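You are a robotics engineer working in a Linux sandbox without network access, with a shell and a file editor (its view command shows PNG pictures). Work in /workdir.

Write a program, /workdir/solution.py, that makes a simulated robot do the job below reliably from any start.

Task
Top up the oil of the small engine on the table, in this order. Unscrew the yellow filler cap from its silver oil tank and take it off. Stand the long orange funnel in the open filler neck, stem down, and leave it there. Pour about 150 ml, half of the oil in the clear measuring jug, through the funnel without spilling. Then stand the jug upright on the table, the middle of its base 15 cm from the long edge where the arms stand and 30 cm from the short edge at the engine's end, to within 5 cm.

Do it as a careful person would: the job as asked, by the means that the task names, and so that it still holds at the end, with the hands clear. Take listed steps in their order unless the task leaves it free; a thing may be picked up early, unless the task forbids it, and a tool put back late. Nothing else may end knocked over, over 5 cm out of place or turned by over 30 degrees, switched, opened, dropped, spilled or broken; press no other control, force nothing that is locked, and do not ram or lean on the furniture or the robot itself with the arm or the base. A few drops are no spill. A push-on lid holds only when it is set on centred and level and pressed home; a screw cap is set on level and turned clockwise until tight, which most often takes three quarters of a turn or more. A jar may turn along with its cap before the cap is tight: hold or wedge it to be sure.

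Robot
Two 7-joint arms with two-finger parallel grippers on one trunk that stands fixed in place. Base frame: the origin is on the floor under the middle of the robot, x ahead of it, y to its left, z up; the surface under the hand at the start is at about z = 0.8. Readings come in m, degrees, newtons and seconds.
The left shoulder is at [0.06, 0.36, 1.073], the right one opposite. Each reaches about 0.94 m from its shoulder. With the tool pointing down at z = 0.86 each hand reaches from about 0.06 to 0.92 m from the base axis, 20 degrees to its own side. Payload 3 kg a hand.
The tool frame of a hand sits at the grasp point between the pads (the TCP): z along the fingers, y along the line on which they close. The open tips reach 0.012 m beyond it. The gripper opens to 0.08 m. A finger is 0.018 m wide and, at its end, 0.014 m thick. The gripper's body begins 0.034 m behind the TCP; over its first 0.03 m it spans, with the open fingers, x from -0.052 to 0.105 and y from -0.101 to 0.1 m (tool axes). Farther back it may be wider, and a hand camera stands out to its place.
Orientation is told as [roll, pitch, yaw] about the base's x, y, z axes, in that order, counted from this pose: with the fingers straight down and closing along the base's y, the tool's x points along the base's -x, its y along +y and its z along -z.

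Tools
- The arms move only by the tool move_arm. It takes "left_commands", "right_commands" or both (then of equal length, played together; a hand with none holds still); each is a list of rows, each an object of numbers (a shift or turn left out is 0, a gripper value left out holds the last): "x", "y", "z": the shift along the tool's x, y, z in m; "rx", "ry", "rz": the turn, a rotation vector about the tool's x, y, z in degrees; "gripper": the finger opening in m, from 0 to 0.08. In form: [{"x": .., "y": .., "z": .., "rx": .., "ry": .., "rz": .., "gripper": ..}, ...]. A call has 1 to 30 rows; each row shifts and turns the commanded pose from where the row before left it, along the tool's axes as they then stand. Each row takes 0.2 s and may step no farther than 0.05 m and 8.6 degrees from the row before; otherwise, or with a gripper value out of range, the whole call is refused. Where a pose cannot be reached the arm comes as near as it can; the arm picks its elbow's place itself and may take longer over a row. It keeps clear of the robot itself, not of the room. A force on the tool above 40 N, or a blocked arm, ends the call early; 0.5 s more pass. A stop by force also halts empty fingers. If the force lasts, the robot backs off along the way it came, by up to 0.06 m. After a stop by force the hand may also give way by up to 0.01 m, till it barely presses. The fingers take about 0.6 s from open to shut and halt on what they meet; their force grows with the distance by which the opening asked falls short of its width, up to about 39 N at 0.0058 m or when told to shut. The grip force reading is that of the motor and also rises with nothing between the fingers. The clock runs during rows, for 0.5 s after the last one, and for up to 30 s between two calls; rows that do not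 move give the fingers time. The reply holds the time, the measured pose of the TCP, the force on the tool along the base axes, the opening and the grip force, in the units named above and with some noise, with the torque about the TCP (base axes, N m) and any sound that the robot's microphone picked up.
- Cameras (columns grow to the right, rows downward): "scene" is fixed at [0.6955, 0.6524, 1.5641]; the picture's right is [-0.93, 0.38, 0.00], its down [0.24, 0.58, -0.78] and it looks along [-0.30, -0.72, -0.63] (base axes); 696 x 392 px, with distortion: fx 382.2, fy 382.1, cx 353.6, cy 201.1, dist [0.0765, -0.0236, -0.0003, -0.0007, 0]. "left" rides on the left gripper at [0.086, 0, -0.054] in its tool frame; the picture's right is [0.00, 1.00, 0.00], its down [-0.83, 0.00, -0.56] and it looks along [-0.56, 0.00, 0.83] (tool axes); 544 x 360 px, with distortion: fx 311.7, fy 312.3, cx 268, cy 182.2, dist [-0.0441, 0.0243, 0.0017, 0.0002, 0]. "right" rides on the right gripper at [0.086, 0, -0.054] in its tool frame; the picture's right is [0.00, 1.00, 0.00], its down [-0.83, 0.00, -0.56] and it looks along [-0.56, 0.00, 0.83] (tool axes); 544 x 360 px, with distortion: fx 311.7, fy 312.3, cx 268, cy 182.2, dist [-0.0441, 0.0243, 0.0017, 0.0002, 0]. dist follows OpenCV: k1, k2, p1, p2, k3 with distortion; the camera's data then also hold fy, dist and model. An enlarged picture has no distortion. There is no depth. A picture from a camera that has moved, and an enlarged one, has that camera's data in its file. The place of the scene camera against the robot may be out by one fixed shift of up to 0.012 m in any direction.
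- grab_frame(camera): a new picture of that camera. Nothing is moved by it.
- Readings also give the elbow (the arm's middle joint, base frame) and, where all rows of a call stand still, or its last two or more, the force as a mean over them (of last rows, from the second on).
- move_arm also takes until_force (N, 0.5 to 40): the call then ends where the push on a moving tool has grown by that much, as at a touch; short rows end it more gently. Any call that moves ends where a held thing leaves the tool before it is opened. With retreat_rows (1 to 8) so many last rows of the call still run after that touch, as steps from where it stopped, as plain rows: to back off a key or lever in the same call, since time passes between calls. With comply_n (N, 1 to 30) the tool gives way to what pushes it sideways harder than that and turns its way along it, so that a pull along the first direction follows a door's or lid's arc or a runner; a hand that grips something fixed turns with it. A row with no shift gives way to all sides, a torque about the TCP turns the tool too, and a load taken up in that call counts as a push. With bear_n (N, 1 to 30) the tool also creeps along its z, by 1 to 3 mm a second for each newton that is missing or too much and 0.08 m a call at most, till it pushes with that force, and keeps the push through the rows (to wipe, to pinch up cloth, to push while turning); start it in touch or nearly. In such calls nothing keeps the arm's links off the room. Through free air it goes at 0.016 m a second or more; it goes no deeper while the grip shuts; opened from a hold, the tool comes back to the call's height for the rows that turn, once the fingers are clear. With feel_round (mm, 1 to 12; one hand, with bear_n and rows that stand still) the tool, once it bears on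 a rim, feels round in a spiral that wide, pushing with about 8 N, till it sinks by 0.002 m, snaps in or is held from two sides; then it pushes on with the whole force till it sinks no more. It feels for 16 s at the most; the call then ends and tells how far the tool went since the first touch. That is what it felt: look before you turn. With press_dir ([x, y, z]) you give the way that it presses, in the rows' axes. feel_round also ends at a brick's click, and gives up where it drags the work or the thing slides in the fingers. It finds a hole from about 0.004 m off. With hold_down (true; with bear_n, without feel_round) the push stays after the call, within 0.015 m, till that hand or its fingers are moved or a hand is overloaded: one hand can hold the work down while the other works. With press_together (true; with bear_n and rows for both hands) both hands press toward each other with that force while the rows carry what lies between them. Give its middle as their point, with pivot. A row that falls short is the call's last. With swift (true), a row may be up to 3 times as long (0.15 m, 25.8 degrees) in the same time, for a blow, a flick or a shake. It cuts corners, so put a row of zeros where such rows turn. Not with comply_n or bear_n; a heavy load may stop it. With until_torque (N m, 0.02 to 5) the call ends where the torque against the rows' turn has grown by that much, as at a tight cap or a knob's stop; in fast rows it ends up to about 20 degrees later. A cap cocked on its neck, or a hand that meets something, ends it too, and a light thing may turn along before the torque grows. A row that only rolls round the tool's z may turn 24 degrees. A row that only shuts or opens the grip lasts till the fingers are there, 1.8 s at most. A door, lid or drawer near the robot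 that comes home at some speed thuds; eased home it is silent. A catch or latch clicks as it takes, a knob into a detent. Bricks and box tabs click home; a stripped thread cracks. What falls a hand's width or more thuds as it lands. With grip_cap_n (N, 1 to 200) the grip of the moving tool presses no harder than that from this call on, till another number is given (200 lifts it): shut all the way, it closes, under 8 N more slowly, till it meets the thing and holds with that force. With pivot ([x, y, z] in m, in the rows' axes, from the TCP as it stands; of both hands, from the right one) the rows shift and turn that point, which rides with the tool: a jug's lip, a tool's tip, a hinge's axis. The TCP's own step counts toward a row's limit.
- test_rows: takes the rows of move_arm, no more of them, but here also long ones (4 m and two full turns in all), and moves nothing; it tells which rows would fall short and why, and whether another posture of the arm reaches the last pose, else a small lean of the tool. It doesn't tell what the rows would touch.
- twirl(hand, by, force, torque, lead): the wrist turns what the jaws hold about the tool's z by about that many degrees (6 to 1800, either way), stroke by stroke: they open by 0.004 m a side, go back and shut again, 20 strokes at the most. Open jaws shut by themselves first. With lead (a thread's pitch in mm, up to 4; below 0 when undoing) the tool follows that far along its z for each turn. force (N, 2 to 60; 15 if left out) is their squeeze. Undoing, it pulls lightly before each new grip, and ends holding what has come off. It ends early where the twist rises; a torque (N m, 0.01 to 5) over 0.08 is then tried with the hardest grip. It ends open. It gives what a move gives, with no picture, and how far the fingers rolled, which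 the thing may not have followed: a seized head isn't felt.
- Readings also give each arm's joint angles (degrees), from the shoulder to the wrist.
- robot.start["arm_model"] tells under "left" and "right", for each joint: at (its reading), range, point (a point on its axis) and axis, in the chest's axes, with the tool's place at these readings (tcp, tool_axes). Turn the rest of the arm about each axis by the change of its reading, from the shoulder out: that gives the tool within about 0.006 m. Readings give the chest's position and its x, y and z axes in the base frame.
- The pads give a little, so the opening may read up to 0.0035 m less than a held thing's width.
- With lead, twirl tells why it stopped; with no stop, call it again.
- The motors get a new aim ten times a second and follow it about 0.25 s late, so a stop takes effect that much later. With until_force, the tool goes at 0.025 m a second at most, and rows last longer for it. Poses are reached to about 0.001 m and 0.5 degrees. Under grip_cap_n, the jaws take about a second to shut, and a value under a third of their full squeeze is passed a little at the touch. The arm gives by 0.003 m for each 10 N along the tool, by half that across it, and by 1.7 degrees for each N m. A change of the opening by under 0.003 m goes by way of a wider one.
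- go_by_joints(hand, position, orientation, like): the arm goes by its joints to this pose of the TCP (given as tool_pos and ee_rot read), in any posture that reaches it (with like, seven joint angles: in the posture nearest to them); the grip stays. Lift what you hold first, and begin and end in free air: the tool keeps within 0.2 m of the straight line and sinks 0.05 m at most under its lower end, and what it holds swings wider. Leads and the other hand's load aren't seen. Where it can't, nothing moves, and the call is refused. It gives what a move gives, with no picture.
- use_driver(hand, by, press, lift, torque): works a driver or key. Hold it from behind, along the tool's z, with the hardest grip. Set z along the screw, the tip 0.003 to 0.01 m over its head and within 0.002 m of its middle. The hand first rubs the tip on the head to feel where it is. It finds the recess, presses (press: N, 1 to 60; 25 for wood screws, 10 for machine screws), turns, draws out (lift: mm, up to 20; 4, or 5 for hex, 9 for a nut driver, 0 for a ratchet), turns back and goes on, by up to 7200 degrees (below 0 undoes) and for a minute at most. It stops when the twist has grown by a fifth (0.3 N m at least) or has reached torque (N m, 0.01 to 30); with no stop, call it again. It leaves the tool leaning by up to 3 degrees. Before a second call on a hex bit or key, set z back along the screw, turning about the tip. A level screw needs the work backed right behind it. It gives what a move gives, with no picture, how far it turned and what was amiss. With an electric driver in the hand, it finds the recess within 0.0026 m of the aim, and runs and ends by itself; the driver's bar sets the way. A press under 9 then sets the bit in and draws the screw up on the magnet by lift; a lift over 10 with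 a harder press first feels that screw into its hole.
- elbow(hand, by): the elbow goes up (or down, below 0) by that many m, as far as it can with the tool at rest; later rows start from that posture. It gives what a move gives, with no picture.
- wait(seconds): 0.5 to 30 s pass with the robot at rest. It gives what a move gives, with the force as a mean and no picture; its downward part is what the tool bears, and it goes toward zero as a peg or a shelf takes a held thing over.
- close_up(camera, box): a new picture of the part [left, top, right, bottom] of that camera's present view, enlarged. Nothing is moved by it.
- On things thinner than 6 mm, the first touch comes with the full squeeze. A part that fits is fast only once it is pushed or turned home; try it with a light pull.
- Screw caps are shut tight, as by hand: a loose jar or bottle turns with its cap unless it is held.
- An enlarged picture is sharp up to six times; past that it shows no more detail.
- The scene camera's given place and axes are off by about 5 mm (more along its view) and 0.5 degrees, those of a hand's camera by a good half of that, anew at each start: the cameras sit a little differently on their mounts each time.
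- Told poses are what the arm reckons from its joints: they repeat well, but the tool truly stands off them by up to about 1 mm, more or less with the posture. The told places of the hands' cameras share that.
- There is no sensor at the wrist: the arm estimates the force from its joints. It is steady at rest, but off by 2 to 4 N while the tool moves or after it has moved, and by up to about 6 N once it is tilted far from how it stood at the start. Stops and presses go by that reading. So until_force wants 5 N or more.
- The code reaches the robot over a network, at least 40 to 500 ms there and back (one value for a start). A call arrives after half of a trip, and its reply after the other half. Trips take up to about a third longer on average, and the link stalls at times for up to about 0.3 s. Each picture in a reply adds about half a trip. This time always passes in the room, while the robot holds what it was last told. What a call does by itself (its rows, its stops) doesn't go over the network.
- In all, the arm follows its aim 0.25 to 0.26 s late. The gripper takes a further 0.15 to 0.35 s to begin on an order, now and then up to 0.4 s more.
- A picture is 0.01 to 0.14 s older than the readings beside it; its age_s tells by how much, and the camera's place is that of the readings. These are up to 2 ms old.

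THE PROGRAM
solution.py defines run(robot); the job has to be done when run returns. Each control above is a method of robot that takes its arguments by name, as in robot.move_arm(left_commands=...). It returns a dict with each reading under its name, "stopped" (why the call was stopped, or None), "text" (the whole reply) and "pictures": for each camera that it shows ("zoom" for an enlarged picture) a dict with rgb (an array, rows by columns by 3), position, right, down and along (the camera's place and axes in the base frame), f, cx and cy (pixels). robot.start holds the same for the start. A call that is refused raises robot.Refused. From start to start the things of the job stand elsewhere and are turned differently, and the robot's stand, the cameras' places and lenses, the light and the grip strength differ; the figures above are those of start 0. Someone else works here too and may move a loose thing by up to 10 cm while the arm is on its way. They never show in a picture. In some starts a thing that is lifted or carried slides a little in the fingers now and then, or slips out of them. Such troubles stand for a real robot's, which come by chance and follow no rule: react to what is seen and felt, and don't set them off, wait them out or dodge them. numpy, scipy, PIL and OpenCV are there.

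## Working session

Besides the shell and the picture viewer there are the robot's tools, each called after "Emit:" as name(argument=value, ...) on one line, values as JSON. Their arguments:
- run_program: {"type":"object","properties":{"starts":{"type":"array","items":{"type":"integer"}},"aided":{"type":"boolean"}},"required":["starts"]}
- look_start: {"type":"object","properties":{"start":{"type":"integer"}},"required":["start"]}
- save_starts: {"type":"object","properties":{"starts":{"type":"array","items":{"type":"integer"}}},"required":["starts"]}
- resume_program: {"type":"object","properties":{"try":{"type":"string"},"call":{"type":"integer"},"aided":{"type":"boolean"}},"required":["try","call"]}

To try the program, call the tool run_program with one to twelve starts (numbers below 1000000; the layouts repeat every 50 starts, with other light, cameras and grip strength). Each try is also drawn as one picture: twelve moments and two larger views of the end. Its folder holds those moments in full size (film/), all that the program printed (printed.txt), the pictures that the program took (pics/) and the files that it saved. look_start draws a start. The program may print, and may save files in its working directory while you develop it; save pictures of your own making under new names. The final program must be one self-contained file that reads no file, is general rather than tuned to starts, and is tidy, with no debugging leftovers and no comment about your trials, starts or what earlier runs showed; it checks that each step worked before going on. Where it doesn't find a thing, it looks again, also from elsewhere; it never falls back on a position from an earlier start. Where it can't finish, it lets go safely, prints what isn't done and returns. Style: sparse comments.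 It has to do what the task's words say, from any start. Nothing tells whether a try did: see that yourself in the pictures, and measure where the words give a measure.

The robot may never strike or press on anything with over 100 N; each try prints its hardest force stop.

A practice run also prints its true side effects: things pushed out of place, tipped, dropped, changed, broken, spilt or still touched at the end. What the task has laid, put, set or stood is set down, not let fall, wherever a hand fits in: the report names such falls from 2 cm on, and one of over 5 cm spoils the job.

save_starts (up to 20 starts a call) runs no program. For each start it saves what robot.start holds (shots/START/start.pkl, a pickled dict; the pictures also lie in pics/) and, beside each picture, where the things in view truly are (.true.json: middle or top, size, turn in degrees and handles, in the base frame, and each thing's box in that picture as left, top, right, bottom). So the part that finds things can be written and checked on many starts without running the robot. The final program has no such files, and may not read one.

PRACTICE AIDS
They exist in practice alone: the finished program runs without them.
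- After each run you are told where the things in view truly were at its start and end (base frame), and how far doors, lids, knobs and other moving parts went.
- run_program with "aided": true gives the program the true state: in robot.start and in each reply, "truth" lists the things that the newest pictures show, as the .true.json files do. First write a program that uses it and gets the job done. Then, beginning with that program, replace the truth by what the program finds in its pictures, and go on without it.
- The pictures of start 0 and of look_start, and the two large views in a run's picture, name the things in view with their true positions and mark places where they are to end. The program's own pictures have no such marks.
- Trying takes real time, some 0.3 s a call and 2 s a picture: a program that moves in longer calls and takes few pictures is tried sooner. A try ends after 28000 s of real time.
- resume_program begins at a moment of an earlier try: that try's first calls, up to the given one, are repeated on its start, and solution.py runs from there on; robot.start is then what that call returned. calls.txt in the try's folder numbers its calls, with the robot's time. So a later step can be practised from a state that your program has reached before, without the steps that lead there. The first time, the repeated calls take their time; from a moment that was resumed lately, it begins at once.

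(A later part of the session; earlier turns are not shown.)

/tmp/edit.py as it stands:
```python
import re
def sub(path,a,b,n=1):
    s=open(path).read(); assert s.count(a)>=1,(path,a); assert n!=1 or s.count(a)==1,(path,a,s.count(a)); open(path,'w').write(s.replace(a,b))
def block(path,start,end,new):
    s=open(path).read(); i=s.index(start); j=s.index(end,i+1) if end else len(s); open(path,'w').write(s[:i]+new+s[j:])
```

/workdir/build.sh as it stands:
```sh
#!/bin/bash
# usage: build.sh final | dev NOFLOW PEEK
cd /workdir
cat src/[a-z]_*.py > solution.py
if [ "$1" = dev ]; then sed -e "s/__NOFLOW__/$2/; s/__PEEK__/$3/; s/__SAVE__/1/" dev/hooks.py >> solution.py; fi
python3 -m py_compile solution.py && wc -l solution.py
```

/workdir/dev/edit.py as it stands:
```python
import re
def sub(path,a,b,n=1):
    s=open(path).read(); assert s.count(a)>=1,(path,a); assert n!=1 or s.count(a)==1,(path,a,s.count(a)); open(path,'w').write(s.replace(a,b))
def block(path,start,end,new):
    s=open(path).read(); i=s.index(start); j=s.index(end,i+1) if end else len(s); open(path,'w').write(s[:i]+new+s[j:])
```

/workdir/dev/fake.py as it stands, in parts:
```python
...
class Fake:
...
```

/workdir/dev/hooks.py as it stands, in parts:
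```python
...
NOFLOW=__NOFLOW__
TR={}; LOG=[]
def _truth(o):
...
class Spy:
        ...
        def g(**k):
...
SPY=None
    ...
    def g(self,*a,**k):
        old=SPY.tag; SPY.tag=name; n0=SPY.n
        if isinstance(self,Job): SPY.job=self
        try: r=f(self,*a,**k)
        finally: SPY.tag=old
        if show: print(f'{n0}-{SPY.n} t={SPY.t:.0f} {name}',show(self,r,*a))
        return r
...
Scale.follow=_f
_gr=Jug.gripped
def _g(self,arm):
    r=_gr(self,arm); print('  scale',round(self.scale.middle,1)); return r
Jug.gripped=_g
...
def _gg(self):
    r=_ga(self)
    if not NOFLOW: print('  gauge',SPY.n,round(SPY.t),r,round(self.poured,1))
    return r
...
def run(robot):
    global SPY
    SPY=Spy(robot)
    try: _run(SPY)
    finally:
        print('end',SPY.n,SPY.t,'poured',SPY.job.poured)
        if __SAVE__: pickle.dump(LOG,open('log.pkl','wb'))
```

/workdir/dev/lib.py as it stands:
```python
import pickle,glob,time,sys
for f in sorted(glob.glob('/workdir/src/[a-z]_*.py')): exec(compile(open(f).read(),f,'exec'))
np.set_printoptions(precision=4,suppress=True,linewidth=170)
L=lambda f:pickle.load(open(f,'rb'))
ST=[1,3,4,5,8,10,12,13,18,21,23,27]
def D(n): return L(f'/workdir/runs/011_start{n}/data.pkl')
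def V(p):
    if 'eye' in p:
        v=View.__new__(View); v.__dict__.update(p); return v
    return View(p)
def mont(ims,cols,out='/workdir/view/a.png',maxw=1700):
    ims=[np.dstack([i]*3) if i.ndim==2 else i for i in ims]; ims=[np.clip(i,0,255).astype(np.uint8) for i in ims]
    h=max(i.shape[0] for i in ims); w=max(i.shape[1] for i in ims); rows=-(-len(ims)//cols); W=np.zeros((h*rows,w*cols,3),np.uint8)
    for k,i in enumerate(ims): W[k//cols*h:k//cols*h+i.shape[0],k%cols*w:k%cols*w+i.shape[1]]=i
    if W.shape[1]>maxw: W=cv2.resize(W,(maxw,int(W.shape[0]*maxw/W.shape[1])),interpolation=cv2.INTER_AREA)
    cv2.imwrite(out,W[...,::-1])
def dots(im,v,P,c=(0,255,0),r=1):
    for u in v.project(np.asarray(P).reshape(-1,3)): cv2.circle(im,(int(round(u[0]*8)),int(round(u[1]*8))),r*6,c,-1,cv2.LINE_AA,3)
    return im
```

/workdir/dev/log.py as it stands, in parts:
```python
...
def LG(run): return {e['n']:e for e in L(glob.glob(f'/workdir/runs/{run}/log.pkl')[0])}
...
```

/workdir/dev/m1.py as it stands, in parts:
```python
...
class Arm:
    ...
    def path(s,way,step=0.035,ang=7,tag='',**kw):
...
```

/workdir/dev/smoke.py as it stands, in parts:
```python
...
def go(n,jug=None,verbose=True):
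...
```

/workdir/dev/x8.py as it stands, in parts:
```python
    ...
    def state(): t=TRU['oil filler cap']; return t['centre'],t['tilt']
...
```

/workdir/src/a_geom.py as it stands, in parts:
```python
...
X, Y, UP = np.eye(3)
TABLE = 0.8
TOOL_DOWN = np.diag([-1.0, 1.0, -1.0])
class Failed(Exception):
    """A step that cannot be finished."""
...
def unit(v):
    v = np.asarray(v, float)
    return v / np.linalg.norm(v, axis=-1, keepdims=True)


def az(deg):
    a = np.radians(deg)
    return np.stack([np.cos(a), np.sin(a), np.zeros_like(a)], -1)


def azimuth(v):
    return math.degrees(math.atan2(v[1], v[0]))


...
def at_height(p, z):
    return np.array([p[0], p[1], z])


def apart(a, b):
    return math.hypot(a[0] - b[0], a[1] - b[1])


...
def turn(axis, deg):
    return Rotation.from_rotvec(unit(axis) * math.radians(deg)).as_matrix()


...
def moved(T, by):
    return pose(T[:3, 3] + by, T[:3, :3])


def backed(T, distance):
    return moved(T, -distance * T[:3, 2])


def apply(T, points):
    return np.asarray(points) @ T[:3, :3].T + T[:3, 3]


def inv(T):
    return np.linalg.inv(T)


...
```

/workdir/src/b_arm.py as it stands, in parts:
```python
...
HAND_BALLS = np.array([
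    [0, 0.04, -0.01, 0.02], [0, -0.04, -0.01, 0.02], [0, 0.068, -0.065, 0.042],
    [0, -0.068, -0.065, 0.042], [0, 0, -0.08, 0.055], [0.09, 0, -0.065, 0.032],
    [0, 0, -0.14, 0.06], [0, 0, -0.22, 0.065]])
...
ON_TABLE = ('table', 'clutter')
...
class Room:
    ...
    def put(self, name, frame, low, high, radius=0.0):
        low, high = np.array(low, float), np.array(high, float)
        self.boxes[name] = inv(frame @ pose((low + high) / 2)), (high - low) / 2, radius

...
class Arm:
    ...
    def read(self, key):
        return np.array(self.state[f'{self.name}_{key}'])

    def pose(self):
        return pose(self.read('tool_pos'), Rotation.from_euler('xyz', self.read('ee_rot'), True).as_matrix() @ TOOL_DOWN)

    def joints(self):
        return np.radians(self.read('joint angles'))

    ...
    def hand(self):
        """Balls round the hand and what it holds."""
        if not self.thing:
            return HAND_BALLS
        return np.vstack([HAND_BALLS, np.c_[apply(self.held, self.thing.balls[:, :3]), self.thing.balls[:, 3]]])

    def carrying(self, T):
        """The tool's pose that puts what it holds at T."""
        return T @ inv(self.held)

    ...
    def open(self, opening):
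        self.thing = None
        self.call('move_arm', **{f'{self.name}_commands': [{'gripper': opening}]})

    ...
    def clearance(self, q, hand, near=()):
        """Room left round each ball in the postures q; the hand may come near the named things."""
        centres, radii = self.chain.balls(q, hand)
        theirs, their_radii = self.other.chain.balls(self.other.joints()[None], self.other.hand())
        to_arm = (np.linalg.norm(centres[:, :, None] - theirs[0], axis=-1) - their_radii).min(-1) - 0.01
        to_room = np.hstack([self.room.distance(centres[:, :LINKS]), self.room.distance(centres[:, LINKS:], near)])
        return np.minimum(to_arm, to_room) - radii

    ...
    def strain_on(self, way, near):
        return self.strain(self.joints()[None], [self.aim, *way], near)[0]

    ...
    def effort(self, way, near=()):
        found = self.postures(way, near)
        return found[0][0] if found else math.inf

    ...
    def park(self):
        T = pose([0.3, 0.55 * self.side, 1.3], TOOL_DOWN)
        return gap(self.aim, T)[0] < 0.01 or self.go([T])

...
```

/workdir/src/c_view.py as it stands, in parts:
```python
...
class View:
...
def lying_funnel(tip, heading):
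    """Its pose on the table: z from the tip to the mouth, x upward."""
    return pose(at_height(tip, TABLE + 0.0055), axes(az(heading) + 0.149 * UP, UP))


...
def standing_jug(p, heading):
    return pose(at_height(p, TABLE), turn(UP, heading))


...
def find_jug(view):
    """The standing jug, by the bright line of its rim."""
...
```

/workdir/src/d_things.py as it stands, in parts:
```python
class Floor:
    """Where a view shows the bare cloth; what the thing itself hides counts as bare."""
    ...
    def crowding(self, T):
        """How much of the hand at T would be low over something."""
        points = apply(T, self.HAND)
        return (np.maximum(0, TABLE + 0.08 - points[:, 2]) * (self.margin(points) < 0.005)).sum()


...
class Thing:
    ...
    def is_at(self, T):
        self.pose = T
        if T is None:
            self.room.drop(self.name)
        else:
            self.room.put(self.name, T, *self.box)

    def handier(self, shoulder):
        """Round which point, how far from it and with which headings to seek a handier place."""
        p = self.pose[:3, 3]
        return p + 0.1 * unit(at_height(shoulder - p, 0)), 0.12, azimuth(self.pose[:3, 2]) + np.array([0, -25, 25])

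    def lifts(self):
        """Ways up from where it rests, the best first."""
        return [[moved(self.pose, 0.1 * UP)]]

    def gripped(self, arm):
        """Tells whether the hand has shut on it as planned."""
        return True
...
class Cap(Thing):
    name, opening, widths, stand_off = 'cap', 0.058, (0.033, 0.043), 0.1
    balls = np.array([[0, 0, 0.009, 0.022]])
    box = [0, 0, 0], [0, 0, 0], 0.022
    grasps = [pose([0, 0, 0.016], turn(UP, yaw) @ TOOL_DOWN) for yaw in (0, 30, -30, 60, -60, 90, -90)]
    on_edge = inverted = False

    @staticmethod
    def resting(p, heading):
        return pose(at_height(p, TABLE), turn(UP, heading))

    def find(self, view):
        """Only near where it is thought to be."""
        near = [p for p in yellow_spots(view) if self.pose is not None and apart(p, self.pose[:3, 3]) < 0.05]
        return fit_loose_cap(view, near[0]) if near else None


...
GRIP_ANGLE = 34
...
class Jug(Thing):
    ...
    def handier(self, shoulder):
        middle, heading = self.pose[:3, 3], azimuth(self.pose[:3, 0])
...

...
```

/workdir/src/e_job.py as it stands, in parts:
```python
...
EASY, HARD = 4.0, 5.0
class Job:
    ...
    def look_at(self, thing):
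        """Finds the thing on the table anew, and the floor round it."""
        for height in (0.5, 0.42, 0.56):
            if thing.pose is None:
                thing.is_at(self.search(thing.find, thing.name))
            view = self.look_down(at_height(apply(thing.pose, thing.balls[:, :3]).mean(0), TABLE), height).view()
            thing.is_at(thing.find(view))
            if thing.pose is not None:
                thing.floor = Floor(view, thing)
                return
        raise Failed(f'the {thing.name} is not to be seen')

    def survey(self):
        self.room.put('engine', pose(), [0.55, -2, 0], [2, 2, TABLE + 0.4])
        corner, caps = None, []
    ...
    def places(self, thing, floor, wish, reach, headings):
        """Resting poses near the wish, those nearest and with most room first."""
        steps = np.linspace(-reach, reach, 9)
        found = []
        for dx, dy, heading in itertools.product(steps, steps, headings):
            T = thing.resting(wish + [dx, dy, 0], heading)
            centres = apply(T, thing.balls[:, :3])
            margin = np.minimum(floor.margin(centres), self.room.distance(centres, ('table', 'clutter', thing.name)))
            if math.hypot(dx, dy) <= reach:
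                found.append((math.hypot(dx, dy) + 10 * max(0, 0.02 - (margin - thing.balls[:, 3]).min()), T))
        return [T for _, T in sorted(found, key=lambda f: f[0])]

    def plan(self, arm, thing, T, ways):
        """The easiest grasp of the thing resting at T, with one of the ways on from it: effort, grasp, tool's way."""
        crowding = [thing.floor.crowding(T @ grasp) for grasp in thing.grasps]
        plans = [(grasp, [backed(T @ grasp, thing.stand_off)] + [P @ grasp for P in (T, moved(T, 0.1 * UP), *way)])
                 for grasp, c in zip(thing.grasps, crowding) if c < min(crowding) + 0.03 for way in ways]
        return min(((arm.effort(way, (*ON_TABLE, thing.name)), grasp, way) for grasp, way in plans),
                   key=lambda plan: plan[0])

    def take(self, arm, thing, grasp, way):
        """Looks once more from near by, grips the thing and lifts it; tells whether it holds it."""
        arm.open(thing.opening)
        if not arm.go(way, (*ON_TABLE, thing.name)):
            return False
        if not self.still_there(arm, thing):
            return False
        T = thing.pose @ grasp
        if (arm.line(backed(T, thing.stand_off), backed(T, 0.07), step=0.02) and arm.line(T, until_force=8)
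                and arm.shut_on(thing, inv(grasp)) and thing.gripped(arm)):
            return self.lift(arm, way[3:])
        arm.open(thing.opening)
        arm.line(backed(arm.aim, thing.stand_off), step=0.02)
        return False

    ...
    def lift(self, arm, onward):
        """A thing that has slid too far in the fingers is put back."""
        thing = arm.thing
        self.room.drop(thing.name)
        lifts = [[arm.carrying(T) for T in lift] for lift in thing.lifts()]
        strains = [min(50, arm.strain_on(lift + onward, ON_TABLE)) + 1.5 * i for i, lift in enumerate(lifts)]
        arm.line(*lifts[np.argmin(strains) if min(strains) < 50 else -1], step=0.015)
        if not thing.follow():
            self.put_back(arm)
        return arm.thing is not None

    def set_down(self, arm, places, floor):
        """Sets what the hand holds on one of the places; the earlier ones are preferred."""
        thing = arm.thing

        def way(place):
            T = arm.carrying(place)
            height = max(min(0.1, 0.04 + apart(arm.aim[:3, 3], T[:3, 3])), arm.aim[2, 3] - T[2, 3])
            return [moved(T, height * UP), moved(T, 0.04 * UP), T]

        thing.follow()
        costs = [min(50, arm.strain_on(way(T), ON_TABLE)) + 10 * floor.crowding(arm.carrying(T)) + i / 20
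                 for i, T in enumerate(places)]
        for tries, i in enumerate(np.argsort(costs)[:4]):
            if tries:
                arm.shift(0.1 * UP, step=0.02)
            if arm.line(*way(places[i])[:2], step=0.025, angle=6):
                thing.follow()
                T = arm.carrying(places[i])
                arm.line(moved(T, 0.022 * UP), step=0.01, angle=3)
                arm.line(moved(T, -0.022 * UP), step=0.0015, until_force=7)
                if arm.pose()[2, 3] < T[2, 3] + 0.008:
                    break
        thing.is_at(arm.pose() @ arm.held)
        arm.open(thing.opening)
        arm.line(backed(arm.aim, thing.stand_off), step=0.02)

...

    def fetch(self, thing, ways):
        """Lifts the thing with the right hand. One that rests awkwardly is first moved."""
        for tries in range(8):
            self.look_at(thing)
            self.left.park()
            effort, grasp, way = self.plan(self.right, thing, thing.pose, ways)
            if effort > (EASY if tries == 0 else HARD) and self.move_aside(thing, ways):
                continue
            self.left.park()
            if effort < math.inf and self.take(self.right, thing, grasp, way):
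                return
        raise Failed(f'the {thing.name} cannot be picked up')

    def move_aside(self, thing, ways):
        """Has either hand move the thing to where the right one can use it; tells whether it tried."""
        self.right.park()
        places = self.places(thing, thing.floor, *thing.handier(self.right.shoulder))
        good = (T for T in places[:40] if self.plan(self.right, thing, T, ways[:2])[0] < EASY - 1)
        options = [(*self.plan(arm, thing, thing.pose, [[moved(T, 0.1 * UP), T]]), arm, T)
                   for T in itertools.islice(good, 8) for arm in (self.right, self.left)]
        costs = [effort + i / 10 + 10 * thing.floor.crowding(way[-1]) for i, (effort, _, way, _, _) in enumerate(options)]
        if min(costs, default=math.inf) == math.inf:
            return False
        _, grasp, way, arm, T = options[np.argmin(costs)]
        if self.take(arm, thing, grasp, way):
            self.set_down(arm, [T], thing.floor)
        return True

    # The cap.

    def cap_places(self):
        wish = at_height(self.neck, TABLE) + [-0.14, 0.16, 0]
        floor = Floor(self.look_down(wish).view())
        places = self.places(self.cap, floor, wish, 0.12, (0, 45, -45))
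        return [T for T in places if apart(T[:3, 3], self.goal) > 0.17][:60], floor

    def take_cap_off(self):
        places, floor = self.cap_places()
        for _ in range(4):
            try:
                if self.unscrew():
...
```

View /workdir/view/a.png

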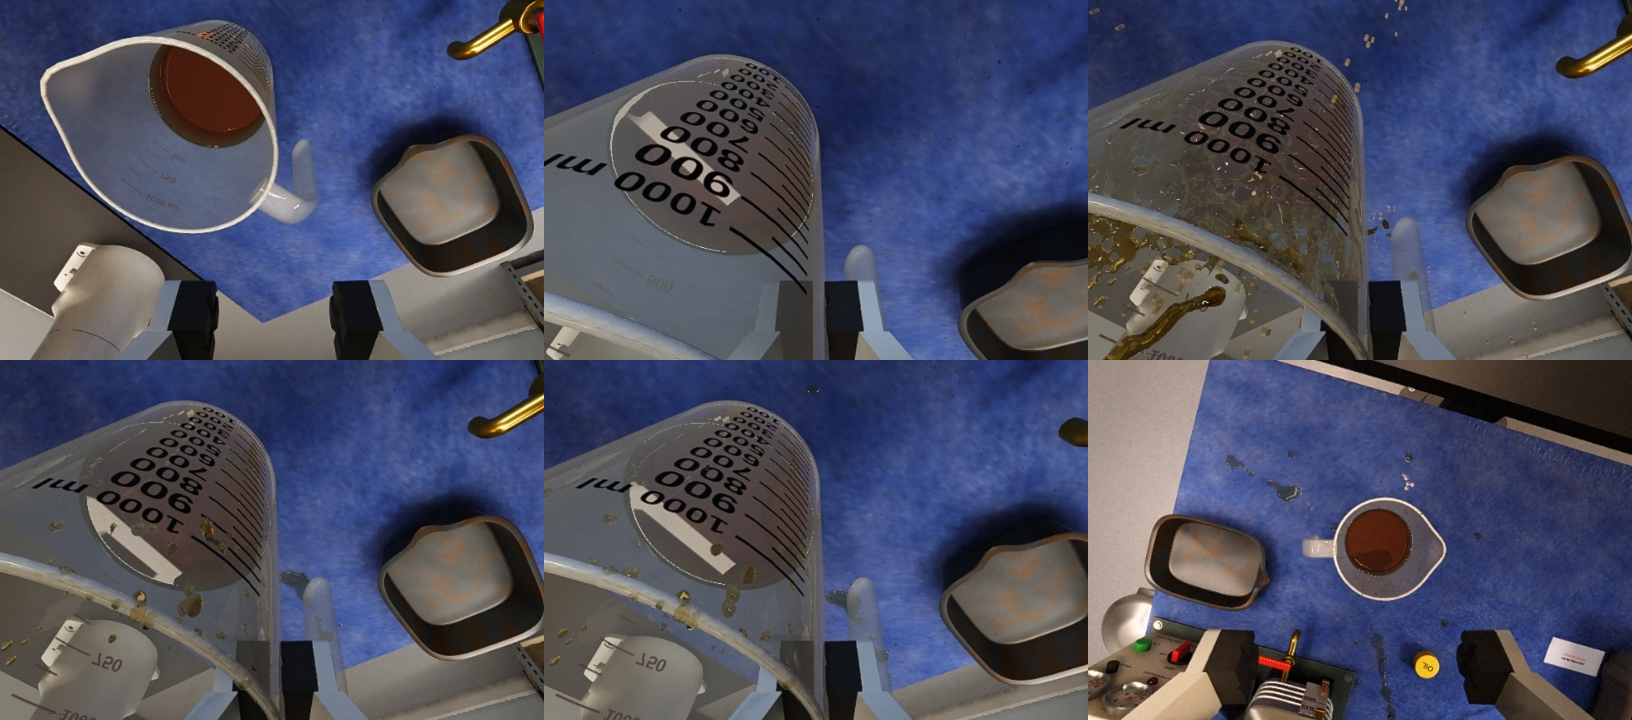

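```bash
cd /workdir && python3 - <<'E'
exec(open('/workdir/dev/log.py').read())
import os,re
rows=[]
for run in sorted(glob.glob('runs/0[12]?_*')+glob.glob('runs/03[58]_*')):
    if not os.path.exists(run+'/log.pkl'): continue
    try: g=LG(run[5:]); g[1]['st']
    except Exception as e: continue
    pr=open(run+'/printed.txt').read()
    ns=sorted(g)
    for n in ns:
        e=g[n]
        for h in('left','right'):
            a=e['args'].get(h+'_commands')
            if e['name']=='move_arm' and a and a[0].get('gripper')==0.0 and 0.001<e['st'][h+'_opening']<0.008:
                m=next((k for k in ns if k>n and g[k]['name']=='move_arm'),None)
                t0=e['truth'].get('measuring jug'); 
                if m is None or not t0: continue
                t1=g[m]['truth'].get('measuring jug')
                if not t1: continue
                def loc(e,t):
                    s=e['st']; T=pose(s[h+'_tool_pos'],Rotation.from_euler('xyz',s[h+'_ee_rot'],True).as_matrix()@TOOL_DOWN); return apply(inv(T),np.array(t['centre']))*1000
                d=loc(g[m],t1)-loc(e,t0)
                rows.append((run[5:],n,h[0],t1['tilt'],round(d[2],1)))
from collections import defaultdict
by=defaultdict(list)
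for r in rows: by[0 if r[3]<6 else 12 if r[3]<16 else 22].append(r)
for k in sorted(by): print(k,len(by[k]),[r for r in by[k] if abs(r[4])>2.5]); 
print([(r[0],r[2]) for r in by[0] if r[0]>'025'])
E
```

```text
0 33 [('014_start100', 106, 'r', 2, np.float64(29.7)), ('014_start100', 132, 'r', 1, np.float64(23.5)), ('014_start110', 108, 'r', 3, np.float64(15.6)), ('035_start116', 108, 'r', 1, np.float64(12.4)), ('038_start223', 115, 'l', 2, np.float64(17.2))]
12 13 []
22 40 [('025_start112', 143, 'r', 21, np.float64(4.9)), ('035_start126', 124, 'r', 21, np.float64(3.7)), ('035_start205', 115, 'r', 21, np.float64(4.4)), ('038_start202', 106, 'r', 21, np.float64(12.9)), ('038_start217', 112, 'l', 21, np.float64(4.7))]
[('025_start114', 'r'), ('026_start116', 'r'), ('027_start123', 'l'), ('035_start114', 'r'), ('035_start116', 'r'), ('035_start116', 'r'), ('038_start201', 'l'), ('038_start207', 'r'), ('038_start223', 'l'), ('038_start223', 'l')]
```

```bash
cd /workdir && cat dev/smoke.py | head -70; python3 - <<'E'
exec(open('/workdir/dev/log.py').read())
g=LG('038_start206')
for n,e in g.items():
    if 'pic' in e and n<22 and e['name']=='grab_frame':
        v=View(e['pic']); T=find_jug(v); print(n,e['tag'],v.eye,None if T is None else (T[:3,3],azimuth(T[:3,0])))
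E
```

```text
exec(open('/workdir/dev/lib.py').read()); exec(open('/workdir/dev/fake.py').read())
import sys
class F2(Fake):
    def move_arm(s,left_commands=None,right_commands=None,**k):
        h='left' if left_commands else 'right'; rows=left_commands or right_commands
        if 'gripper' in rows[0] and rows[0]['gripper']==0: rows=[dict(gripper=s.w)]
        o=Fake.move_arm(s,**{h+'_commands':rows}); return o
    def wait(s,seconds): return dict(s.st)
def go(n,jug=None,verbose=True):
    r=F2(n); T={t['name']:t for t in r.start['truth']}; cap=np.array(T['oil filler cap']['centre']); neck=at_height(cap,CAP_SEAT)
    j=T['measuring jug']; J=standing_jug(np.array(j['centre'])-0.0155*az(j['yaw']),j['yaw']) if jug is None else jug(neck)
    job=Job(r); W=dict(jug=J,funnel=lying_funnel(neck+[-0.221,0.35,0],28))
    g=globals(); g['find_corner']=lambda v:pose(at_height(neck+[-0.525,-0.28,0],TABLE)); g['find_caps']=lambda v,z:[neck]
    job.jug.find=lambda v:W['jug']; job.funnel.find=lambda v:W['funnel']
    Turned.fit=lambda s,views,T,*a,**k:(T,1.0)
    st=dict(off=False); job.seated_cap=lambda g_:None if st['off'] else neck
    Floor.margin=lambda s,p:np.full(len(p),0.2); g['read_gauge']=lambda v,t:None
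    Jug.gripped=lambda s,a:True; Jug.follow=lambda s:True
    so=Arm.__dict__.get('_so',Arm.shut_on); Arm._so=so
    def shut(s,th,held):
        r.w=np.mean(th.widths); st['off']=True; return so(s,th,held)
    Arm.shut_on=shut
    sd=job.set_down
    def set_down(arm,pl,fl):
        th=arm.thing; sd(arm,pl,fl); W[th.name]=P=min(pl,key=lambda T:gap(T,th.pose)[0]+gap(T,th.pose)[1]/500); th.is_at(P); print('   set',arm.name,th.name,P[:3,3],round(azimuth(P[:3,0 if th.name!='funnel' else 2])))
    job.set_down=set_down
    pl=job.plan
    def plan(arm,th,T,ways):
        o=pl(arm,th,T,ways)
        if T is th.pose and (len(ways)>1 or not ways[0]): print('   plan',th.name,T[:3,3],round(azimuth(T[:3,0])),round(o[0],1))
        return o
    job.plan=plan
    t=time.time()
    for f in (job.survey,job.take_cap_off,job.stand_funnel,job.pour_oil,job.stand_jug,job.withdraw):
        try: f()
        except Failed as e: print('   FAILED',f.__name__,e); break
    print(n,neck,'moves',r.moves,round(time.time()-t,1))
if __name__=='__main__':
    for n in map(int,sys.argv[1:]): go(n)
2 survey [ 0.381  -0.2504  1.4199] (array([ 0.4111, -0.1711,  0.8   ]), 31.330348633939018)
4 survey [0.3796 0.25   1.4209] None
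6 survey [ 0.5207 -0.2498  1.4195] None
8 survey [0.5197 0.2494 1.4201] None
20 take_cap_off [ 0.5196 -0.1769  1.2995] (array([ 0.4117, -0.1718,  0.8   ]), 31.57642096616102)
```

```bash
cd /workdir && cat dev/fake.py | head -50; cat > dev/r206.py <<'E'
exec(open('/workdir/dev/log.py').read()); exec(open('/workdir/dev/fake.py').read())
g=LG('038_start206'); r=Fake(1); job=Job(r); arm=job.right
arm.state.update(g[60]['st']); arm.aim=g[60]['aim'].copy(); arm.aim=arm.pose(); job.neck=g[60]['neck']; job.goal=at_height(job.neck,TABLE)+[-0.375,0.02,0]
base = pose(at_height(job.neck, TABLE))
job.room.put('engine', base, [0.07, -0.25, 0], [0.3, 0.12, 0.39]); job.room.put('tank', base, [-0.1, -0.28, 0], [0.07, 0.08, 0.2]); job.room.put('neck', base, [0, 0, 0], [0, 0, 0.21], 0.02)
job.jug.is_at(find_jug(View(g[2]['pic']))); job.funnel.is_at(lying_funnel(job.neck+[-0.221,0.35,0],28))
arm.thing=job.cap; arm.held=g[60]['held']
wish = at_height(job.neck, TABLE) + [-0.14, 0.16, 0]; floor=Floor(View(g[20]['pic']))
places=[T for T in job.places(job.cap, floor, wish, 0.12, (0, 45, -45)) if apart(T[:3,3],job.goal)>0.17]
def way(place):
    T = arm.carrying(place); height = max(min(0.1, 0.04 + apart(arm.aim[:3, 3], T[:3, 3])), arm.aim[2, 3] - T[2, 3])
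    return [moved(T, height * UP), moved(T, 0.04 * UP), T]
print(len(places))
for i,T in enumerate(places):
    s=arm.strain_on(way(T),ON_TABLE)
    if s<50: print(i,T[:2,3],round(azimuth(T[:3,0])),round(s,1),round(floor.crowding(arm.carrying(T)),3))
E
python3 dev/r206.py
```

```text
# kinematic stand-in for offline planning tests
import pickle,json,glob,time,copy
class Fake:
    class Refused(Exception): pass
    def __init__(s,n):
        s.start=pickle.load(open(f'/workdir/shots/{n}/start.pkl','rb')); T={}
        for f in glob.glob(f'/workdir/shots/{n}/pics/*.true.json'):
            for t in json.load(open(f))['things']: T[t['name']]=t
        if 'oil filler cap' not in T: T['oil filler cap']=dict(name='oil filler cap',centre=list(np.round(np.array(T['long funnel']['centre'])-[-0.116,0.413,-0.197],3)))
        s.start['truth']=list(T.values()); s.st=dict(s.start); s.moves=0
        s.ch={h:Chain(s.start['arm_model'][h],pose(s.start['chest position'])) for h in ('left','right')}
    def set(s,h,q):
        p,R,_,_=s.ch[h].forward(q[None]); s.st[h+'_tool_pos']=p[0]; s.st[h+'_joint angles']=np.round(np.degrees(q),1)
        with warnings.catch_warnings():
            warnings.simplefilter('ignore'); s.st[h+'_ee_rot']=Rotation.from_matrix(R[0]@TOOL_DOWN).as_euler('xyz',degrees=True)
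        s.st['stopped']=None; return dict(s.st)
    def go_by_joints(s,hand,position,orientation,like): s.moves+=1; s.st['time']+=1; return s.set(hand,np.radians(like))
    def move_arm(s,left_commands=None,right_commands=None,**k):
        h='left' if left_commands else 'right'; q=np.radians(s.st[h+'_joint angles'])[None]; p,R,_,_=s.ch[h].forward(q); T=pose(p[0],R[0])
        for r in left_commands or right_commands:
            T=T@pose([r.get(a,0) for a in 'xyz'],Rotation.from_rotvec([r.get('r'+a,0) for a in 'xyz'],degrees=True).as_matrix()); q,ok=s.ch[h].solve(T,q,6)
            if 'gripper' in r: s.st[h+'_opening']=r['gripper']
        return s.set(h,q[0])
    def grab_frame(s,camera): return dict(pictures={camera:s.start['pictures'][camera]},truth=[])
    def close_up(s,camera,box): return dict(pictures={'zoom':s.start['pictures'][camera]},truth=[])
144
65 [ 0.6479 -0.0987] -45 2.3 0.0
```

```bash
cd /workdir && cp -r src /tmp/src_before_lean && python3 - <<'E'
exec(open('/workdir/dev/edit.py').read())
sub('src/d_things.py','''    def lifts(self):
        """Ways up from where it rests, the best first."""
        return [[moved(self.pose, 0.1 * UP)]]
''','''    @staticmethod
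    def leanings(T):
        """How it may be held as it leaves its rest at T, the best first."""
        return [T]

    def lifts(self, T):
        """Ways up from its rest at T, each with its cost."""
        return [(2.0 * i, [moved(P, 0.015 * UP), moved(P, 0.1 * UP)]) for i, P in enumerate(self.leanings(T))]
''')
sub('src/d_things.py','''    def lifts(self):
        """Leaning onto the outer finger, its own weight wedges it between the pads."""
        edge = self.pose @ pose(0.05 * az(GRIP_ANGLE))
        leaning = [edge @ pose(R=turn(az(GRIP_ANGLE + 90), lean)) @ inv(edge) @ self.pose for lean in (22, 12, 0)]
        return [[moved(T, 0.015 * UP), moved(T, 0.1 * UP)] for T in leaning]
''','''    @staticmethod
    def leanings(T):
        """Leaning onto the outer finger, its own weight wedges it between the pads."""
        edge = pose(0.05 * az(GRIP_ANGLE))
        return [T @ edge @ pose(R=turn(az(GRIP_ANGLE + 90), lean)) @ inv(edge) for lean in (22, 12, 0)]
''')
f='src/e_job.py'
sub(f,'''        return [T for _, T in sorted(found, key=lambda f: f[0])]
''','''        found.sort(key=lambda f: f[0])
        return [T for cost, T in found if cost < found[0][0] + 0.2]
''')
sub(f,'''        plans = [(grasp, [backed(T @ grasp, thing.stand_off)] + [P @ grasp for P in (T, moved(T, 0.1 * UP), *way)])
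                 for grasp, c in zip(thing.grasps, crowding) if c < min(crowding) + 0.03 for way in ways]
        return min(((arm.effort(way, (*ON_TABLE, thing.name)), grasp, way) for grasp, way in plans),
                   key=lambda plan: plan[0])
''','''        grasps = [grasp for grasp, c in zip(thing.grasps, crowding) if c < min(crowding) + 0.03]
        plans = []
        for (cost, lift), grasp, onward in itertools.product(thing.lifts(T), grasps, ways):
            if all(cost < plan[0] for plan in plans):
                way = [backed(T @ grasp, thing.stand_off)] + [P @ grasp for P in (T, *lift, *onward)]
                plans.append((cost + arm.effort(way, (*ON_TABLE, thing.name)), grasp, way))
        return min(plans, key=lambda plan: plan[0])
''')
sub(f,"return self.lift(arm, way[3:])","return self.lift(arm, way[4:])")
sub(f,'''        lifts = [[arm.carrying(T) for T in lift] for lift in thing.lifts()]
        strains = [min(50, arm.strain_on(lift + onward, ON_TABLE)) + 1.5 * i for i, lift in enumerate(lifts)]
''','''        lifts = [(cost, [arm.carrying(T) for T in lift]) for cost, lift in thing.lifts(thing.pose)]
        strains = [1.5 * cost + arm.strain_on(lift + onward, ON_TABLE) for cost, lift in lifts]
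''')
sub(f,"arm.line(*lifts[np.argmin(strains) if min(strains) < 50 else -1], step=0.015)","arm.line(*lifts[np.argmin(strains) if min(strains) < math.inf else -1][1], step=0.015)")
sub(f,'''        costs = [min(50, arm.strain_on(way(T), ON_TABLE)) + 10 * floor.crowding(arm.carrying(T)) + i / 20
                 for i, T in enumerate(places)]
''','''        costs = []
        for i, T in enumerate(places):
            if i / 20 < min(costs, default=math.inf) + 0.5:
                costs.append(min(50, arm.strain_on(way(T), ON_TABLE)) + 10 * floor.crowding(arm.carrying(T)) + i / 20)
''')
sub(f,'''        places = self.places(self.cap, floor, wish, 0.12, (0, 45, -45))
        return [T for T in places if apart(T[:3, 3], self.goal) > 0.17][:60], floor
''','''        places = self.places(self.cap, floor, wish, 0.16, (0, 45, -45, 90, -90))
        return [T for T in places if apart(T[:3, 3], self.goal) > 0.17], floor
''')
sub(f,"and self.move_aside(thing, ways):","and self.move_aside(thing, ways, effort):")
sub(f,'''    def move_aside(self, thing, ways):
        """Has either hand move the thing to where the right one can use it; tells whether it tried."""''','''    def move_aside(self, thing, ways, limit):
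        """Has either hand move the thing to where the right one can use it, if that takes less effort than limit.
        Tells whether it tried."""''')
sub(f,"if min(costs, default=math.inf) == math.inf:","if min(costs, default=math.inf) >= limit:")
E
cat > dev/study3.py <<'E'
__name__='x'
exec(open('/workdir/dev/smoke.py').read())
import io,contextlib
seed=int(sys.argv[1]); rnd=np.random.default_rng(seed)
_lift=Job.lift; OUT=[]
def lift(s,arm,onward):
    th=arm.thing; ln=arm.line
    def line(*w,**k):
        r=ln(*w,**k); arm.line=ln
        if th.name=='jug': OUT.append(arm.name[0]+str(round(math.degrees(math.acos(min(1,(arm.aim@arm.held)[2,2]))))))
        return r
    arm.line=line; r=_lift(s,arm,onward); del arm.line; return r
Job.lift=lift
_sd=Job.set_down
def sd(s,arm,places,floor):
    so=arm.strain_on; v=[]
    def f(*a): r=so(*a); v.append(r); return r
    arm.strain_on=f; nm=arm.thing.name; _sd(s,arm,places,floor); del arm.strain_on
    if min(v)>6: OUT.append(f'!{nm}{min(v):.0f}')
Job.set_down=sd
for k in range(int(sys.argv[2])):
    n=int(rnd.choice([0,1,3,4,5,8,10,12,13,18])); h=rnd.uniform(-180,180); d=np.array([rnd.uniform(-0.45,-0.27),rnd.uniform(0.04,0.42),0])
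    OUT.clear(); b=io.StringIO(); t=time.time()
    with contextlib.redirect_stdout(b): go(n,lambda neck:standing_jug(neck+d,h))
    print(n,d[:2].round(2),round(h),' '.join(OUT),'FAILED' if 'FAILED' in b.getvalue() else '',round(time.time()-t),end=' | ',flush=True)
E
ls shots | tr '\n' ' '; (python3 dev/study3.py 1 24 > /tmp/s1.txt 2>&1 &) ; python3 dev/study3.py 2 24 > /tmp/s2.txt 2>&1; sleep 20; cat /tmp/s1.txt; echo; cat /tmp/s2.txt
```

```text
0 1 10 11 12 13 14 15 16 17 18 19 2 20 21 22 23 24 25 26 27 28 29 3 4 5 6 7 8 9 5 [-0.42  0.4 ] 162 r12  5 | 8 [-0.37  0.35] -68 l22 r22  11 | 3 [-0.45  0.33] 18 r22  9 | 5 [-0.39  0.34] 14 r22  5 | 1 [-0.43  0.19] -17 r22  7 | 4 [-0.4   0.33] -107 r22 r22  23 | 0 [-0.27  0.41] -5  FAILED 65 | 3 [-0.35  0.15] 81 r22 !juginf  10 | 12 [-0.36  0.08] 169 r22  10 | 1 [-0.31  0.27] 44 r22  6 | 12 [-0.35  0.21] -166 r22  10 | 18 [-0.33  0.36] -158 r22  5 | 3 [-0.3   0.23] -86 l22 r22  21 | 8 [-0.31  0.1 ] 4 r22  5 | 8 [-0.31  0.11] 66 r22  6 | 13 [-0.42  0.07] 109 r22  5 | 3 [-0.29  0.22] 130 r22  12 | 13 [-0.45  0.29] -81 l22 r22  25 | 3 [-0.4   0.12] 121 r22  9 | 12 [-0.31  0.41] 50 l22 r12  17 | 13 [-0.29  0.2 ] -6 r22  6 | 1 [-0.45  0.3 ] 32 r22  6 | 5 [-0.29  0.29] 118  FAILED 41 | 
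13 [-0.3   0.07] -73 l22 r22  15 | 3 [-0.32  0.11] 36 r22  10 | 13 [-0.33  0.25] -81 l22 r22  13 | 0 [-0.37  0.29] -126 r22  5 | 18 [-0.28  0.3 ] 48  FAILED 44 | 5 [-0.42  0.17] -39 r22  7 | 8 [-0.31  0.16] 141 r22  6 | 8 [-0.37  0.3 ] 153 r22  5 | 12 [-0.41  0.38] -142 r22  9 | 1 [-0.3   0.28] 65  FAILED 65 | 5 [-0.34  0.37] 6 r22  5 | 5 [-0.29  0.27] -22 r22  7 | 0 [-0.33  0.17] -1 r22  6 | 13 [-0.41  0.08] 8 r22  5 | 8 [-0.37  0.38] 73 r22  4 | 0 [-0.38  0.41] 121 r12  5 | 12 [-0.38  0.11] 96 r22  9 | 8 [-0.42  0.27] -118 l22 r22  16 | 1 [-0.3   0.08] -173 l22 r22  20 | 1 [-0.36  0.28] -18 r22  6 | 10 [-0.31  0.26] 157 r22  7 | 8 [-0.36  0.41] 42 r12  4 | 8 [-0.35  0.06] 68 r22  5 | 3 [-0.28  0.34] -73  FAILED 33 | 
```

```bash
cd /workdir && cat > /tmp/f.py <<'E'
__name__='x'
exec(open('/workdir/dev/smoke.py').read())
out=[]
for n in range(30):
    r=Fake(n); T={t['name']:t for t in r.start['truth']}
    if 'measuring jug' in T:
        j=T['measuring jug']; d=np.array(j['centre'])-0.0155*az(j['yaw'])-T['oil filler cap']['centre']; out.append((round(float(d[1]),2),round(float(d[0]),2),int(j['yaw'])))
print(sorted(out))
for n,d,h in ((0,(-0.27,0.41),-5),(18,(-0.28,0.3),48),(3,(-0.35,0.15),81)):
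    go(n,lambda neck:standing_jug(neck+[*d,0],h))
E
python3 /tmp/f.py 2>&1 | uniq | cut -c1-700 | head -40
```

```text
[(0.06, -0.29, -73), (0.1, -0.32, -100), (0.11, -0.29, -139), (0.11, -0.27, 116), (0.12, -0.29, -159), (0.13, -0.38, -15), (0.14, -0.35, 105), (0.15, -0.3, 145), (0.15, -0.29, 32), (0.16, -0.39, 144), (0.17, -0.37, 148), (0.17, -0.31, -142), (0.19, -0.33, 156), (0.2, -0.43, -108), (0.21, -0.4, -93), (0.21, -0.38, -124), (0.22, -0.46, 46), (0.22, -0.44, 94), (0.22, -0.38, -129), (0.24, -0.41, -32), (0.24, -0.4, 122), (0.25, -0.44, 164), (0.25, -0.39, -101), (0.27, -0.36, 122), (0.3, -0.34, 94), (0.36, -0.46, -17), (0.36, -0.36, -158), (0.39, -0.39, 26), (0.4, -0.4, -145), (0.41, -0.36, 72)]
   set right cap [ 0.56 -0.01  0.8 ] -45
   plan funnel [0.479  0.18   0.8055] -152 inf
   FAILED stand_funnel the funnel cannot be picked up
0 [ 0.7   -0.17   1.012] moves 29 61.0
   set right cap [ 0.61 -0.16  0.8 ] 0
   plan funnel [0.529  0.03   0.8055] -152 inf
   FAILED stand_funnel the funnel cannot be picked up
18 [ 0.75  -0.32   1.012] moves 26 42.4
   set right cap [0.66 0.03 0.8 ] 90
   plan funnel [0.579  0.18   0.8055] -152 inf
   set left funnel [0.5097 0.1379 0.8055] 28
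   plan funnel [0.5097 0.1379 0.8055] -152 0.6
   plan jug [ 0.45 -0.02  0.8 ] 81 1.2
   set right jug [ 0.425 -0.15   0.8  ] 45
3 [ 0.8   -0.17   1.012] moves 32 9.4
```

```bash
cd /workdir && cat > /tmp/f.py <<'E'
exec(open('/workdir/dev/log.py').read())
import os
for run in sorted(glob.glob('runs/02[0-7]_*')+glob.glob('runs/03[58]_*')):
    if not os.path.exists(run+'/log.pkl'): continue
    g=LG(run[5:]); prev={}; 
    for n,e in g.items():
        s=e['st']
        for name in ('long funnel','measuring jug'):
            t=e['truth'].get(name)
            if not t: continue
            c=np.array(t['centre']); heldnow=any(s[h+'_grip_force']>10 for h in('left','right'))
            if name in prev and not heldnow and not prev[name][1] and np.linalg.norm(c-prev[name][0])>0.015 and abs(c[2]-prev[name][0][2])<0.004 and n-prev[name][2]<6: print(run[5:],n,e['tag'],name,(c-prev[name][0]).round(3))
            prev[name]=(c,heldnow,n)
E
python3 /tmp/f.py; cat > /tmp/g.py <<'E'
__name__='x'
exec(open('/workdir/dev/smoke.py').read())
rnd=np.random.default_rng(1)
for k in range(8): n=int(rnd.choice([0,1,3,4,5,8,10,12,13,18])); h=rnd.uniform(-180,180); d=np.array([rnd.uniform(-0.45,-0.27),rnd.uniform(0.04,0.42),0])
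_sd=Job.set_down
def sd(s,arm,places,floor):
    if arm.thing.name=='jug':
        print(np.degrees(arm.joints()), arm.clearance(arm.joints()[None],HAND_BALLS,ON_TABLE).min(), s.cap.pose[:3,3])
        for T in places[:8]:
            P=arm.carrying(T); w=[moved(P,0.2*UP),moved(P,0.04*UP),P]; print(T[:2,3],round(azimuth(T[:3,0])),[round(arm.strain_on(w[:i],ON_TABLE),1) for i in (1,2,3)],round(arm.effort(w,ON_TABLE),1))
    _sd(s,arm,places,floor)
Job.set_down=sd
go(n,lambda neck:standing_jug(neck+d,h))
E
python3 /tmp/g.py
```

```text
   set right cap [0.66 0.03 0.8 ] 90
   plan funnel [0.579  0.18   0.8055] -152 inf
   set left funnel [0.5097 0.1079 0.8055] 28
   plan funnel [0.5097 0.1079 0.8055] -152 1.4
   plan jug [ 0.4474 -0.0248  0.8   ] 81 1.2
[-73.9 -61.1  79.6  93.2  56.9  98.    8.8] -0.013657436385732233 [0.66 0.03 0.8 ]
[ 0.425 -0.15 ] 45 [np.float64(inf), np.float64(inf), np.float64(inf)] 0.4
[ 0.425 -0.15 ] 25 [np.float64(inf), np.float64(inf), np.float64(inf)] 0.5
[ 0.425 -0.15 ] 65 [np.float64(inf), np.float64(inf), np.float64(inf)] 0.5
[ 0.425 -0.15 ] 0 [np.float64(inf), np.float64(inf), np.float64(inf)] 0.5
[ 0.425 -0.15 ] 90 [np.float64(inf), np.float64(inf), np.float64(inf)] 0.6
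[ 0.425 -0.15 ] -25 [np.float64(inf), np.float64(inf), np.float64(inf)] 0.7
[ 0.425 -0.15 ] 115 [np.float64(inf), np.float64(inf), np.float64(inf)] 0.6
[ 0.425 -0.15 ] -50 [np.float64(inf), np.float64(inf), np.float64(inf)] 2.4
   set right jug [ 0.425 -0.146  0.8  ] 45
3 [ 0.8   -0.17   1.012] moves 32 12.1
```

```bash
cd /workdir && python3 - <<'E'
exec(open('/workdir/dev/edit.py').read())
f='src/e_job.py'
s=open(f).read()
a=s.index("    def fetch(self, thing, ways):"); b=s.index("    # The cap.")
new='''    def fetch(self, thing, ways):
        """Lifts the thing with the right hand. One that rests awkwardly is first moved."""
        for tries in range(8):
            self.look_at(thing)
            self.left.park()
            effort, grasp, way = self.plan(self.right, thing, thing.pose, ways)
            if effort > (EASY if tries == 0 else HARD):
                places = self.places(thing, thing.floor, *thing.handier(self.right.shoulder))
                if self.move_aside(thing, places, ways, effort):
                    continue
            self.left.park()
            if effort < math.inf and self.take(self.right, thing, grasp, way):
                return
            if effort == math.inf and thing is self.funnel:
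                self.clear_jug_away()
        raise Failed(f'the {thing.name} cannot be picked up')

    def move_aside(self, thing, places, ways, limit):
        """Has either hand move the thing to one of the places where the right one can use it, if that takes less
        effort than limit. Tells whether it tried."""
        self.right.park()
        good = (T for T in places[:40] if self.plan(self.right, thing, T, ways[:2])[0] < EASY - 1)
        options = [(*self.plan(arm, thing, thing.pose, [[moved(T, 0.1 * UP), T]]), arm, T)
                   for T in itertools.islice(good, 8) for arm in (self.right, self.left)]
        costs = [effort + i / 10 + 10 * thing.floor.crowding(way[-1]) for i, (effort, _, way, _, _) in enumerate(options)]
        if min(costs, default=math.inf) >= limit:
            return False
        _, grasp, way, arm, T = options[np.argmin(costs)]
        if self.take(arm, thing, grasp, way):
            self.set_down(arm, [T], thing.floor)
        return True

    def clear_jug_away(self):
        """Moves the jug off from the lying funnel's tip, if it stands close to it."""
        jug, tip = self.jug, self.funnel.pose[:3, 3]
        self.look_at(jug)
        if apart(jug.pose[:3, 3], tip) < 0.2:
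            wish = jug.pose[:3, 3] + 0.14 * unit(at_height(self.goal - tip, 0))
            self.move_aside(jug, self.places(jug, jug.floor, wish, 0.06, (90, 45, 135, 0)), [[]], math.inf)

'''
open(f,'w').write(s[:a]+new+s[b:])
E
cat > /tmp/f.py <<'E'
__name__='x'
exec(open('/workdir/dev/smoke.py').read())
import io,contextlib
cases=((0,(-0.27,0.41),-5),(18,(-0.28,0.3),48),(5,(-0.29,0.29),118),(1,(-0.3,0.28),65),(3,(-0.28,0.34),-73),(12,(-0.31,0.35),30))
for n,d,h in cases[int(sys.argv[1])::2]:
    go(n,lambda neck:standing_jug(neck+[*d,0],h))
E
(python3 /tmp/f.py 0 > /tmp/s1.txt 2>&1 &); python3 /tmp/f.py 1 > /tmp/s2.txt 2>&1; sleep 15; cat /tmp/s1.txt /tmp/s2.txt | uniq | cut -c1-200
cat > /tmp/h.py <<'E'
exec(open('/workdir/dev/log.py').read())
import os
k=0
for run in sorted(glob.glob('runs/0[12]?_*')+glob.glob('runs/03[58]_*')):
    if not os.path.exists(run+'/log.pkl'): continue
    try: g=LG(run[5:]); g[1]['st']
    except Exception: continue
    k+=1
    for name in ('long funnel','measuring jug'):
        first=None
        for n,e in g.items():
            t=e['truth'].get(name)
            if not t: continue
            c=np.array(t['centre']); s=e['st']
            if first is None: first=c
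            if any(s[h+'_grip_force']>10 and np.linalg.norm(c-s[h+'_tool_pos'])<0.12 for h in('left','right')): break
            if np.linalg.norm(c-first)>0.015: print(run[5:],n,e['tag'],name,(c-first).round(3)); break
print(k)
E
python3 /tmp/h.py
```

```text
   set right cap [ 0.56 -0.01  0.8 ] -45
   plan funnel [0.479  0.18   0.8055] -152 inf
   set left jug [0.3708 0.1131 0.8   ] 0
   plan funnel [0.479  0.18   0.8055] -152 2.2
   plan jug [0.3708 0.1131 0.8   ] 0 1.7
   set right jug [ 0.325 -0.15   0.8  ] 25
0 [ 0.7   -0.17   1.012] moves 32 14.7
   set right cap [ 0.56 -0.16  0.8 ] 0
   plan funnel [0.479  0.03   0.8055] -152 3.0
   plan jug [ 0.41 -0.03  0.8 ] 118 0.8
   set right jug [ 0.325 -0.3    0.8  ] -25
5 [ 0.7   -0.32   1.012] moves 29 5.8
   set right cap [ 0.66 -0.01  0.8 ] 0
   plan funnel [0.579  0.18   0.8055] -152 inf
   set left jug [0.4608 0.0431 0.8   ] 90
   plan funnel [0.579  0.18   0.8055] -152 inf
   set left funnel [0.5097 0.1679 0.8055] 28
   plan funnel [0.5097 0.1679 0.8055] -152 2.3
   plan jug [0.4608 0.0431 0.8   ] 90 0.7
   set right jug [ 0.429 -0.15   0.8  ] 45
3 [ 0.8   -0.17   1.012] moves 37 15.4
   set right cap [ 0.61 -0.16  0.8 ] 0
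   plan funnel [0.529  0.03   0.8055] -152 inf
   set right jug [ 0.4108 -0.1469  0.8   ] 90
   plan funnel [0.529  0.03   0.8055] -152 0.2
   plan jug [ 0.4108 -0.1469  0.8   ] 90 0.8
   set right jug [ 0.379 -0.3    0.8  ] -25
18 [ 0.75  -0.32   1.012] moves 33 13.5
   set right cap [ 0.52 -0.16  0.8 ] 90
   plan funnel [0.479  0.03   0.8055] -152 inf
   set left jug [ 0.3408 -0.1669  0.8   ] 45
   plan funnel [0.479  0.03   0.8055] -152 0.4
   plan jug [ 0.3408 -0.1669  0.8   ] 45 1.5
   set right jug [ 0.325 -0.3    0.8  ] 0
1 [ 0.7   -0.32   1.012] moves 35 15.5
   set right cap [0.52 0.09 0.8 ] 0
   plan funnel [0.479  0.28   0.8055] -152 inf
   set left jug [0.3308 0.1381 0.8   ] 0
   plan funnel [0.479  0.28   0.8055] -152 inf
   set left funnel [0.4242 0.2263 0.8055] 28
   plan funnel [0.4242 0.2263 0.8055] -152 2.0
   plan jug [0.3308 0.1381 0.8   ] 0 2.8
   set right jug [ 0.325 -0.054  0.8  ] 45
12 [ 0.7   -0.07   1.012] moves 37 17.0
012_start1 70 set_down measuring jug [-0.011 -0.012  0.002]
63
```

```bash
cd /workdir && python3 - <<'E'
exec(open('/workdir/dev/edit.py').read())
f='src/e_job.py'
sub(f,'''            thing.is_at(thing.find(view))
            if thing.pose is not None:
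                thing.floor = Floor(view, thing)
                return
''','''            thing.is_at(thing.find(view))
            jug = None if thing is self.jug else self.jug.find(view)
            if jug is not None:
                self.jug.is_at(jug)
            if thing.pose is not None:
                thing.floor = Floor(view, thing)
                return
''')
s=open('dev/hooks.py').read()
s=s.replace("_gr=Jug.gripped","""_li=Job.lift
def _lf(self,arm,onward):
    th=arm.thing; ln=arm.line
    def line(*w,**k):
        del arm.line; r=ln(*w,**k)
        if th.name=='jug': print('  lean',round(math.degrees(math.acos(min(1,(arm.aim@arm.held)[2,2])))),'scale',round(th.scale.middle,1))
        return r
    arm.line=line; return _li(self,arm,onward)
Job.lift=_lf
_gr=Jug.gripped""").replace("r=_gr(self,arm); print('  scale',round(self.scale.middle,1)); return r","r=_gr(self,arm); r or print('  scale',round(self.scale.middle,1)); return r")
s=s.replace("    if not NOFLOW: print('  gauge',SPY.n,round(SPY.t),r,round(self.poured,1))","    if not NOFLOW: GA.append(r and round(r,4))").replace("TR={}; LOG=[]","TR={}; LOG=[]; GA=[]").replace("SPY.job.poured)","round(SPY.job.poured),GA)")
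open('dev/hooks.py','w').write(s)
E
./build.sh dev 0 0 && python3 dev/smoke.py 1 | tail -2
```

```text
1623 solution.py
   set right jug [ 0.325 -0.3    0.8  ] 0
1 [ 0.7   -0.32   1.012] moves 31 21.1
```

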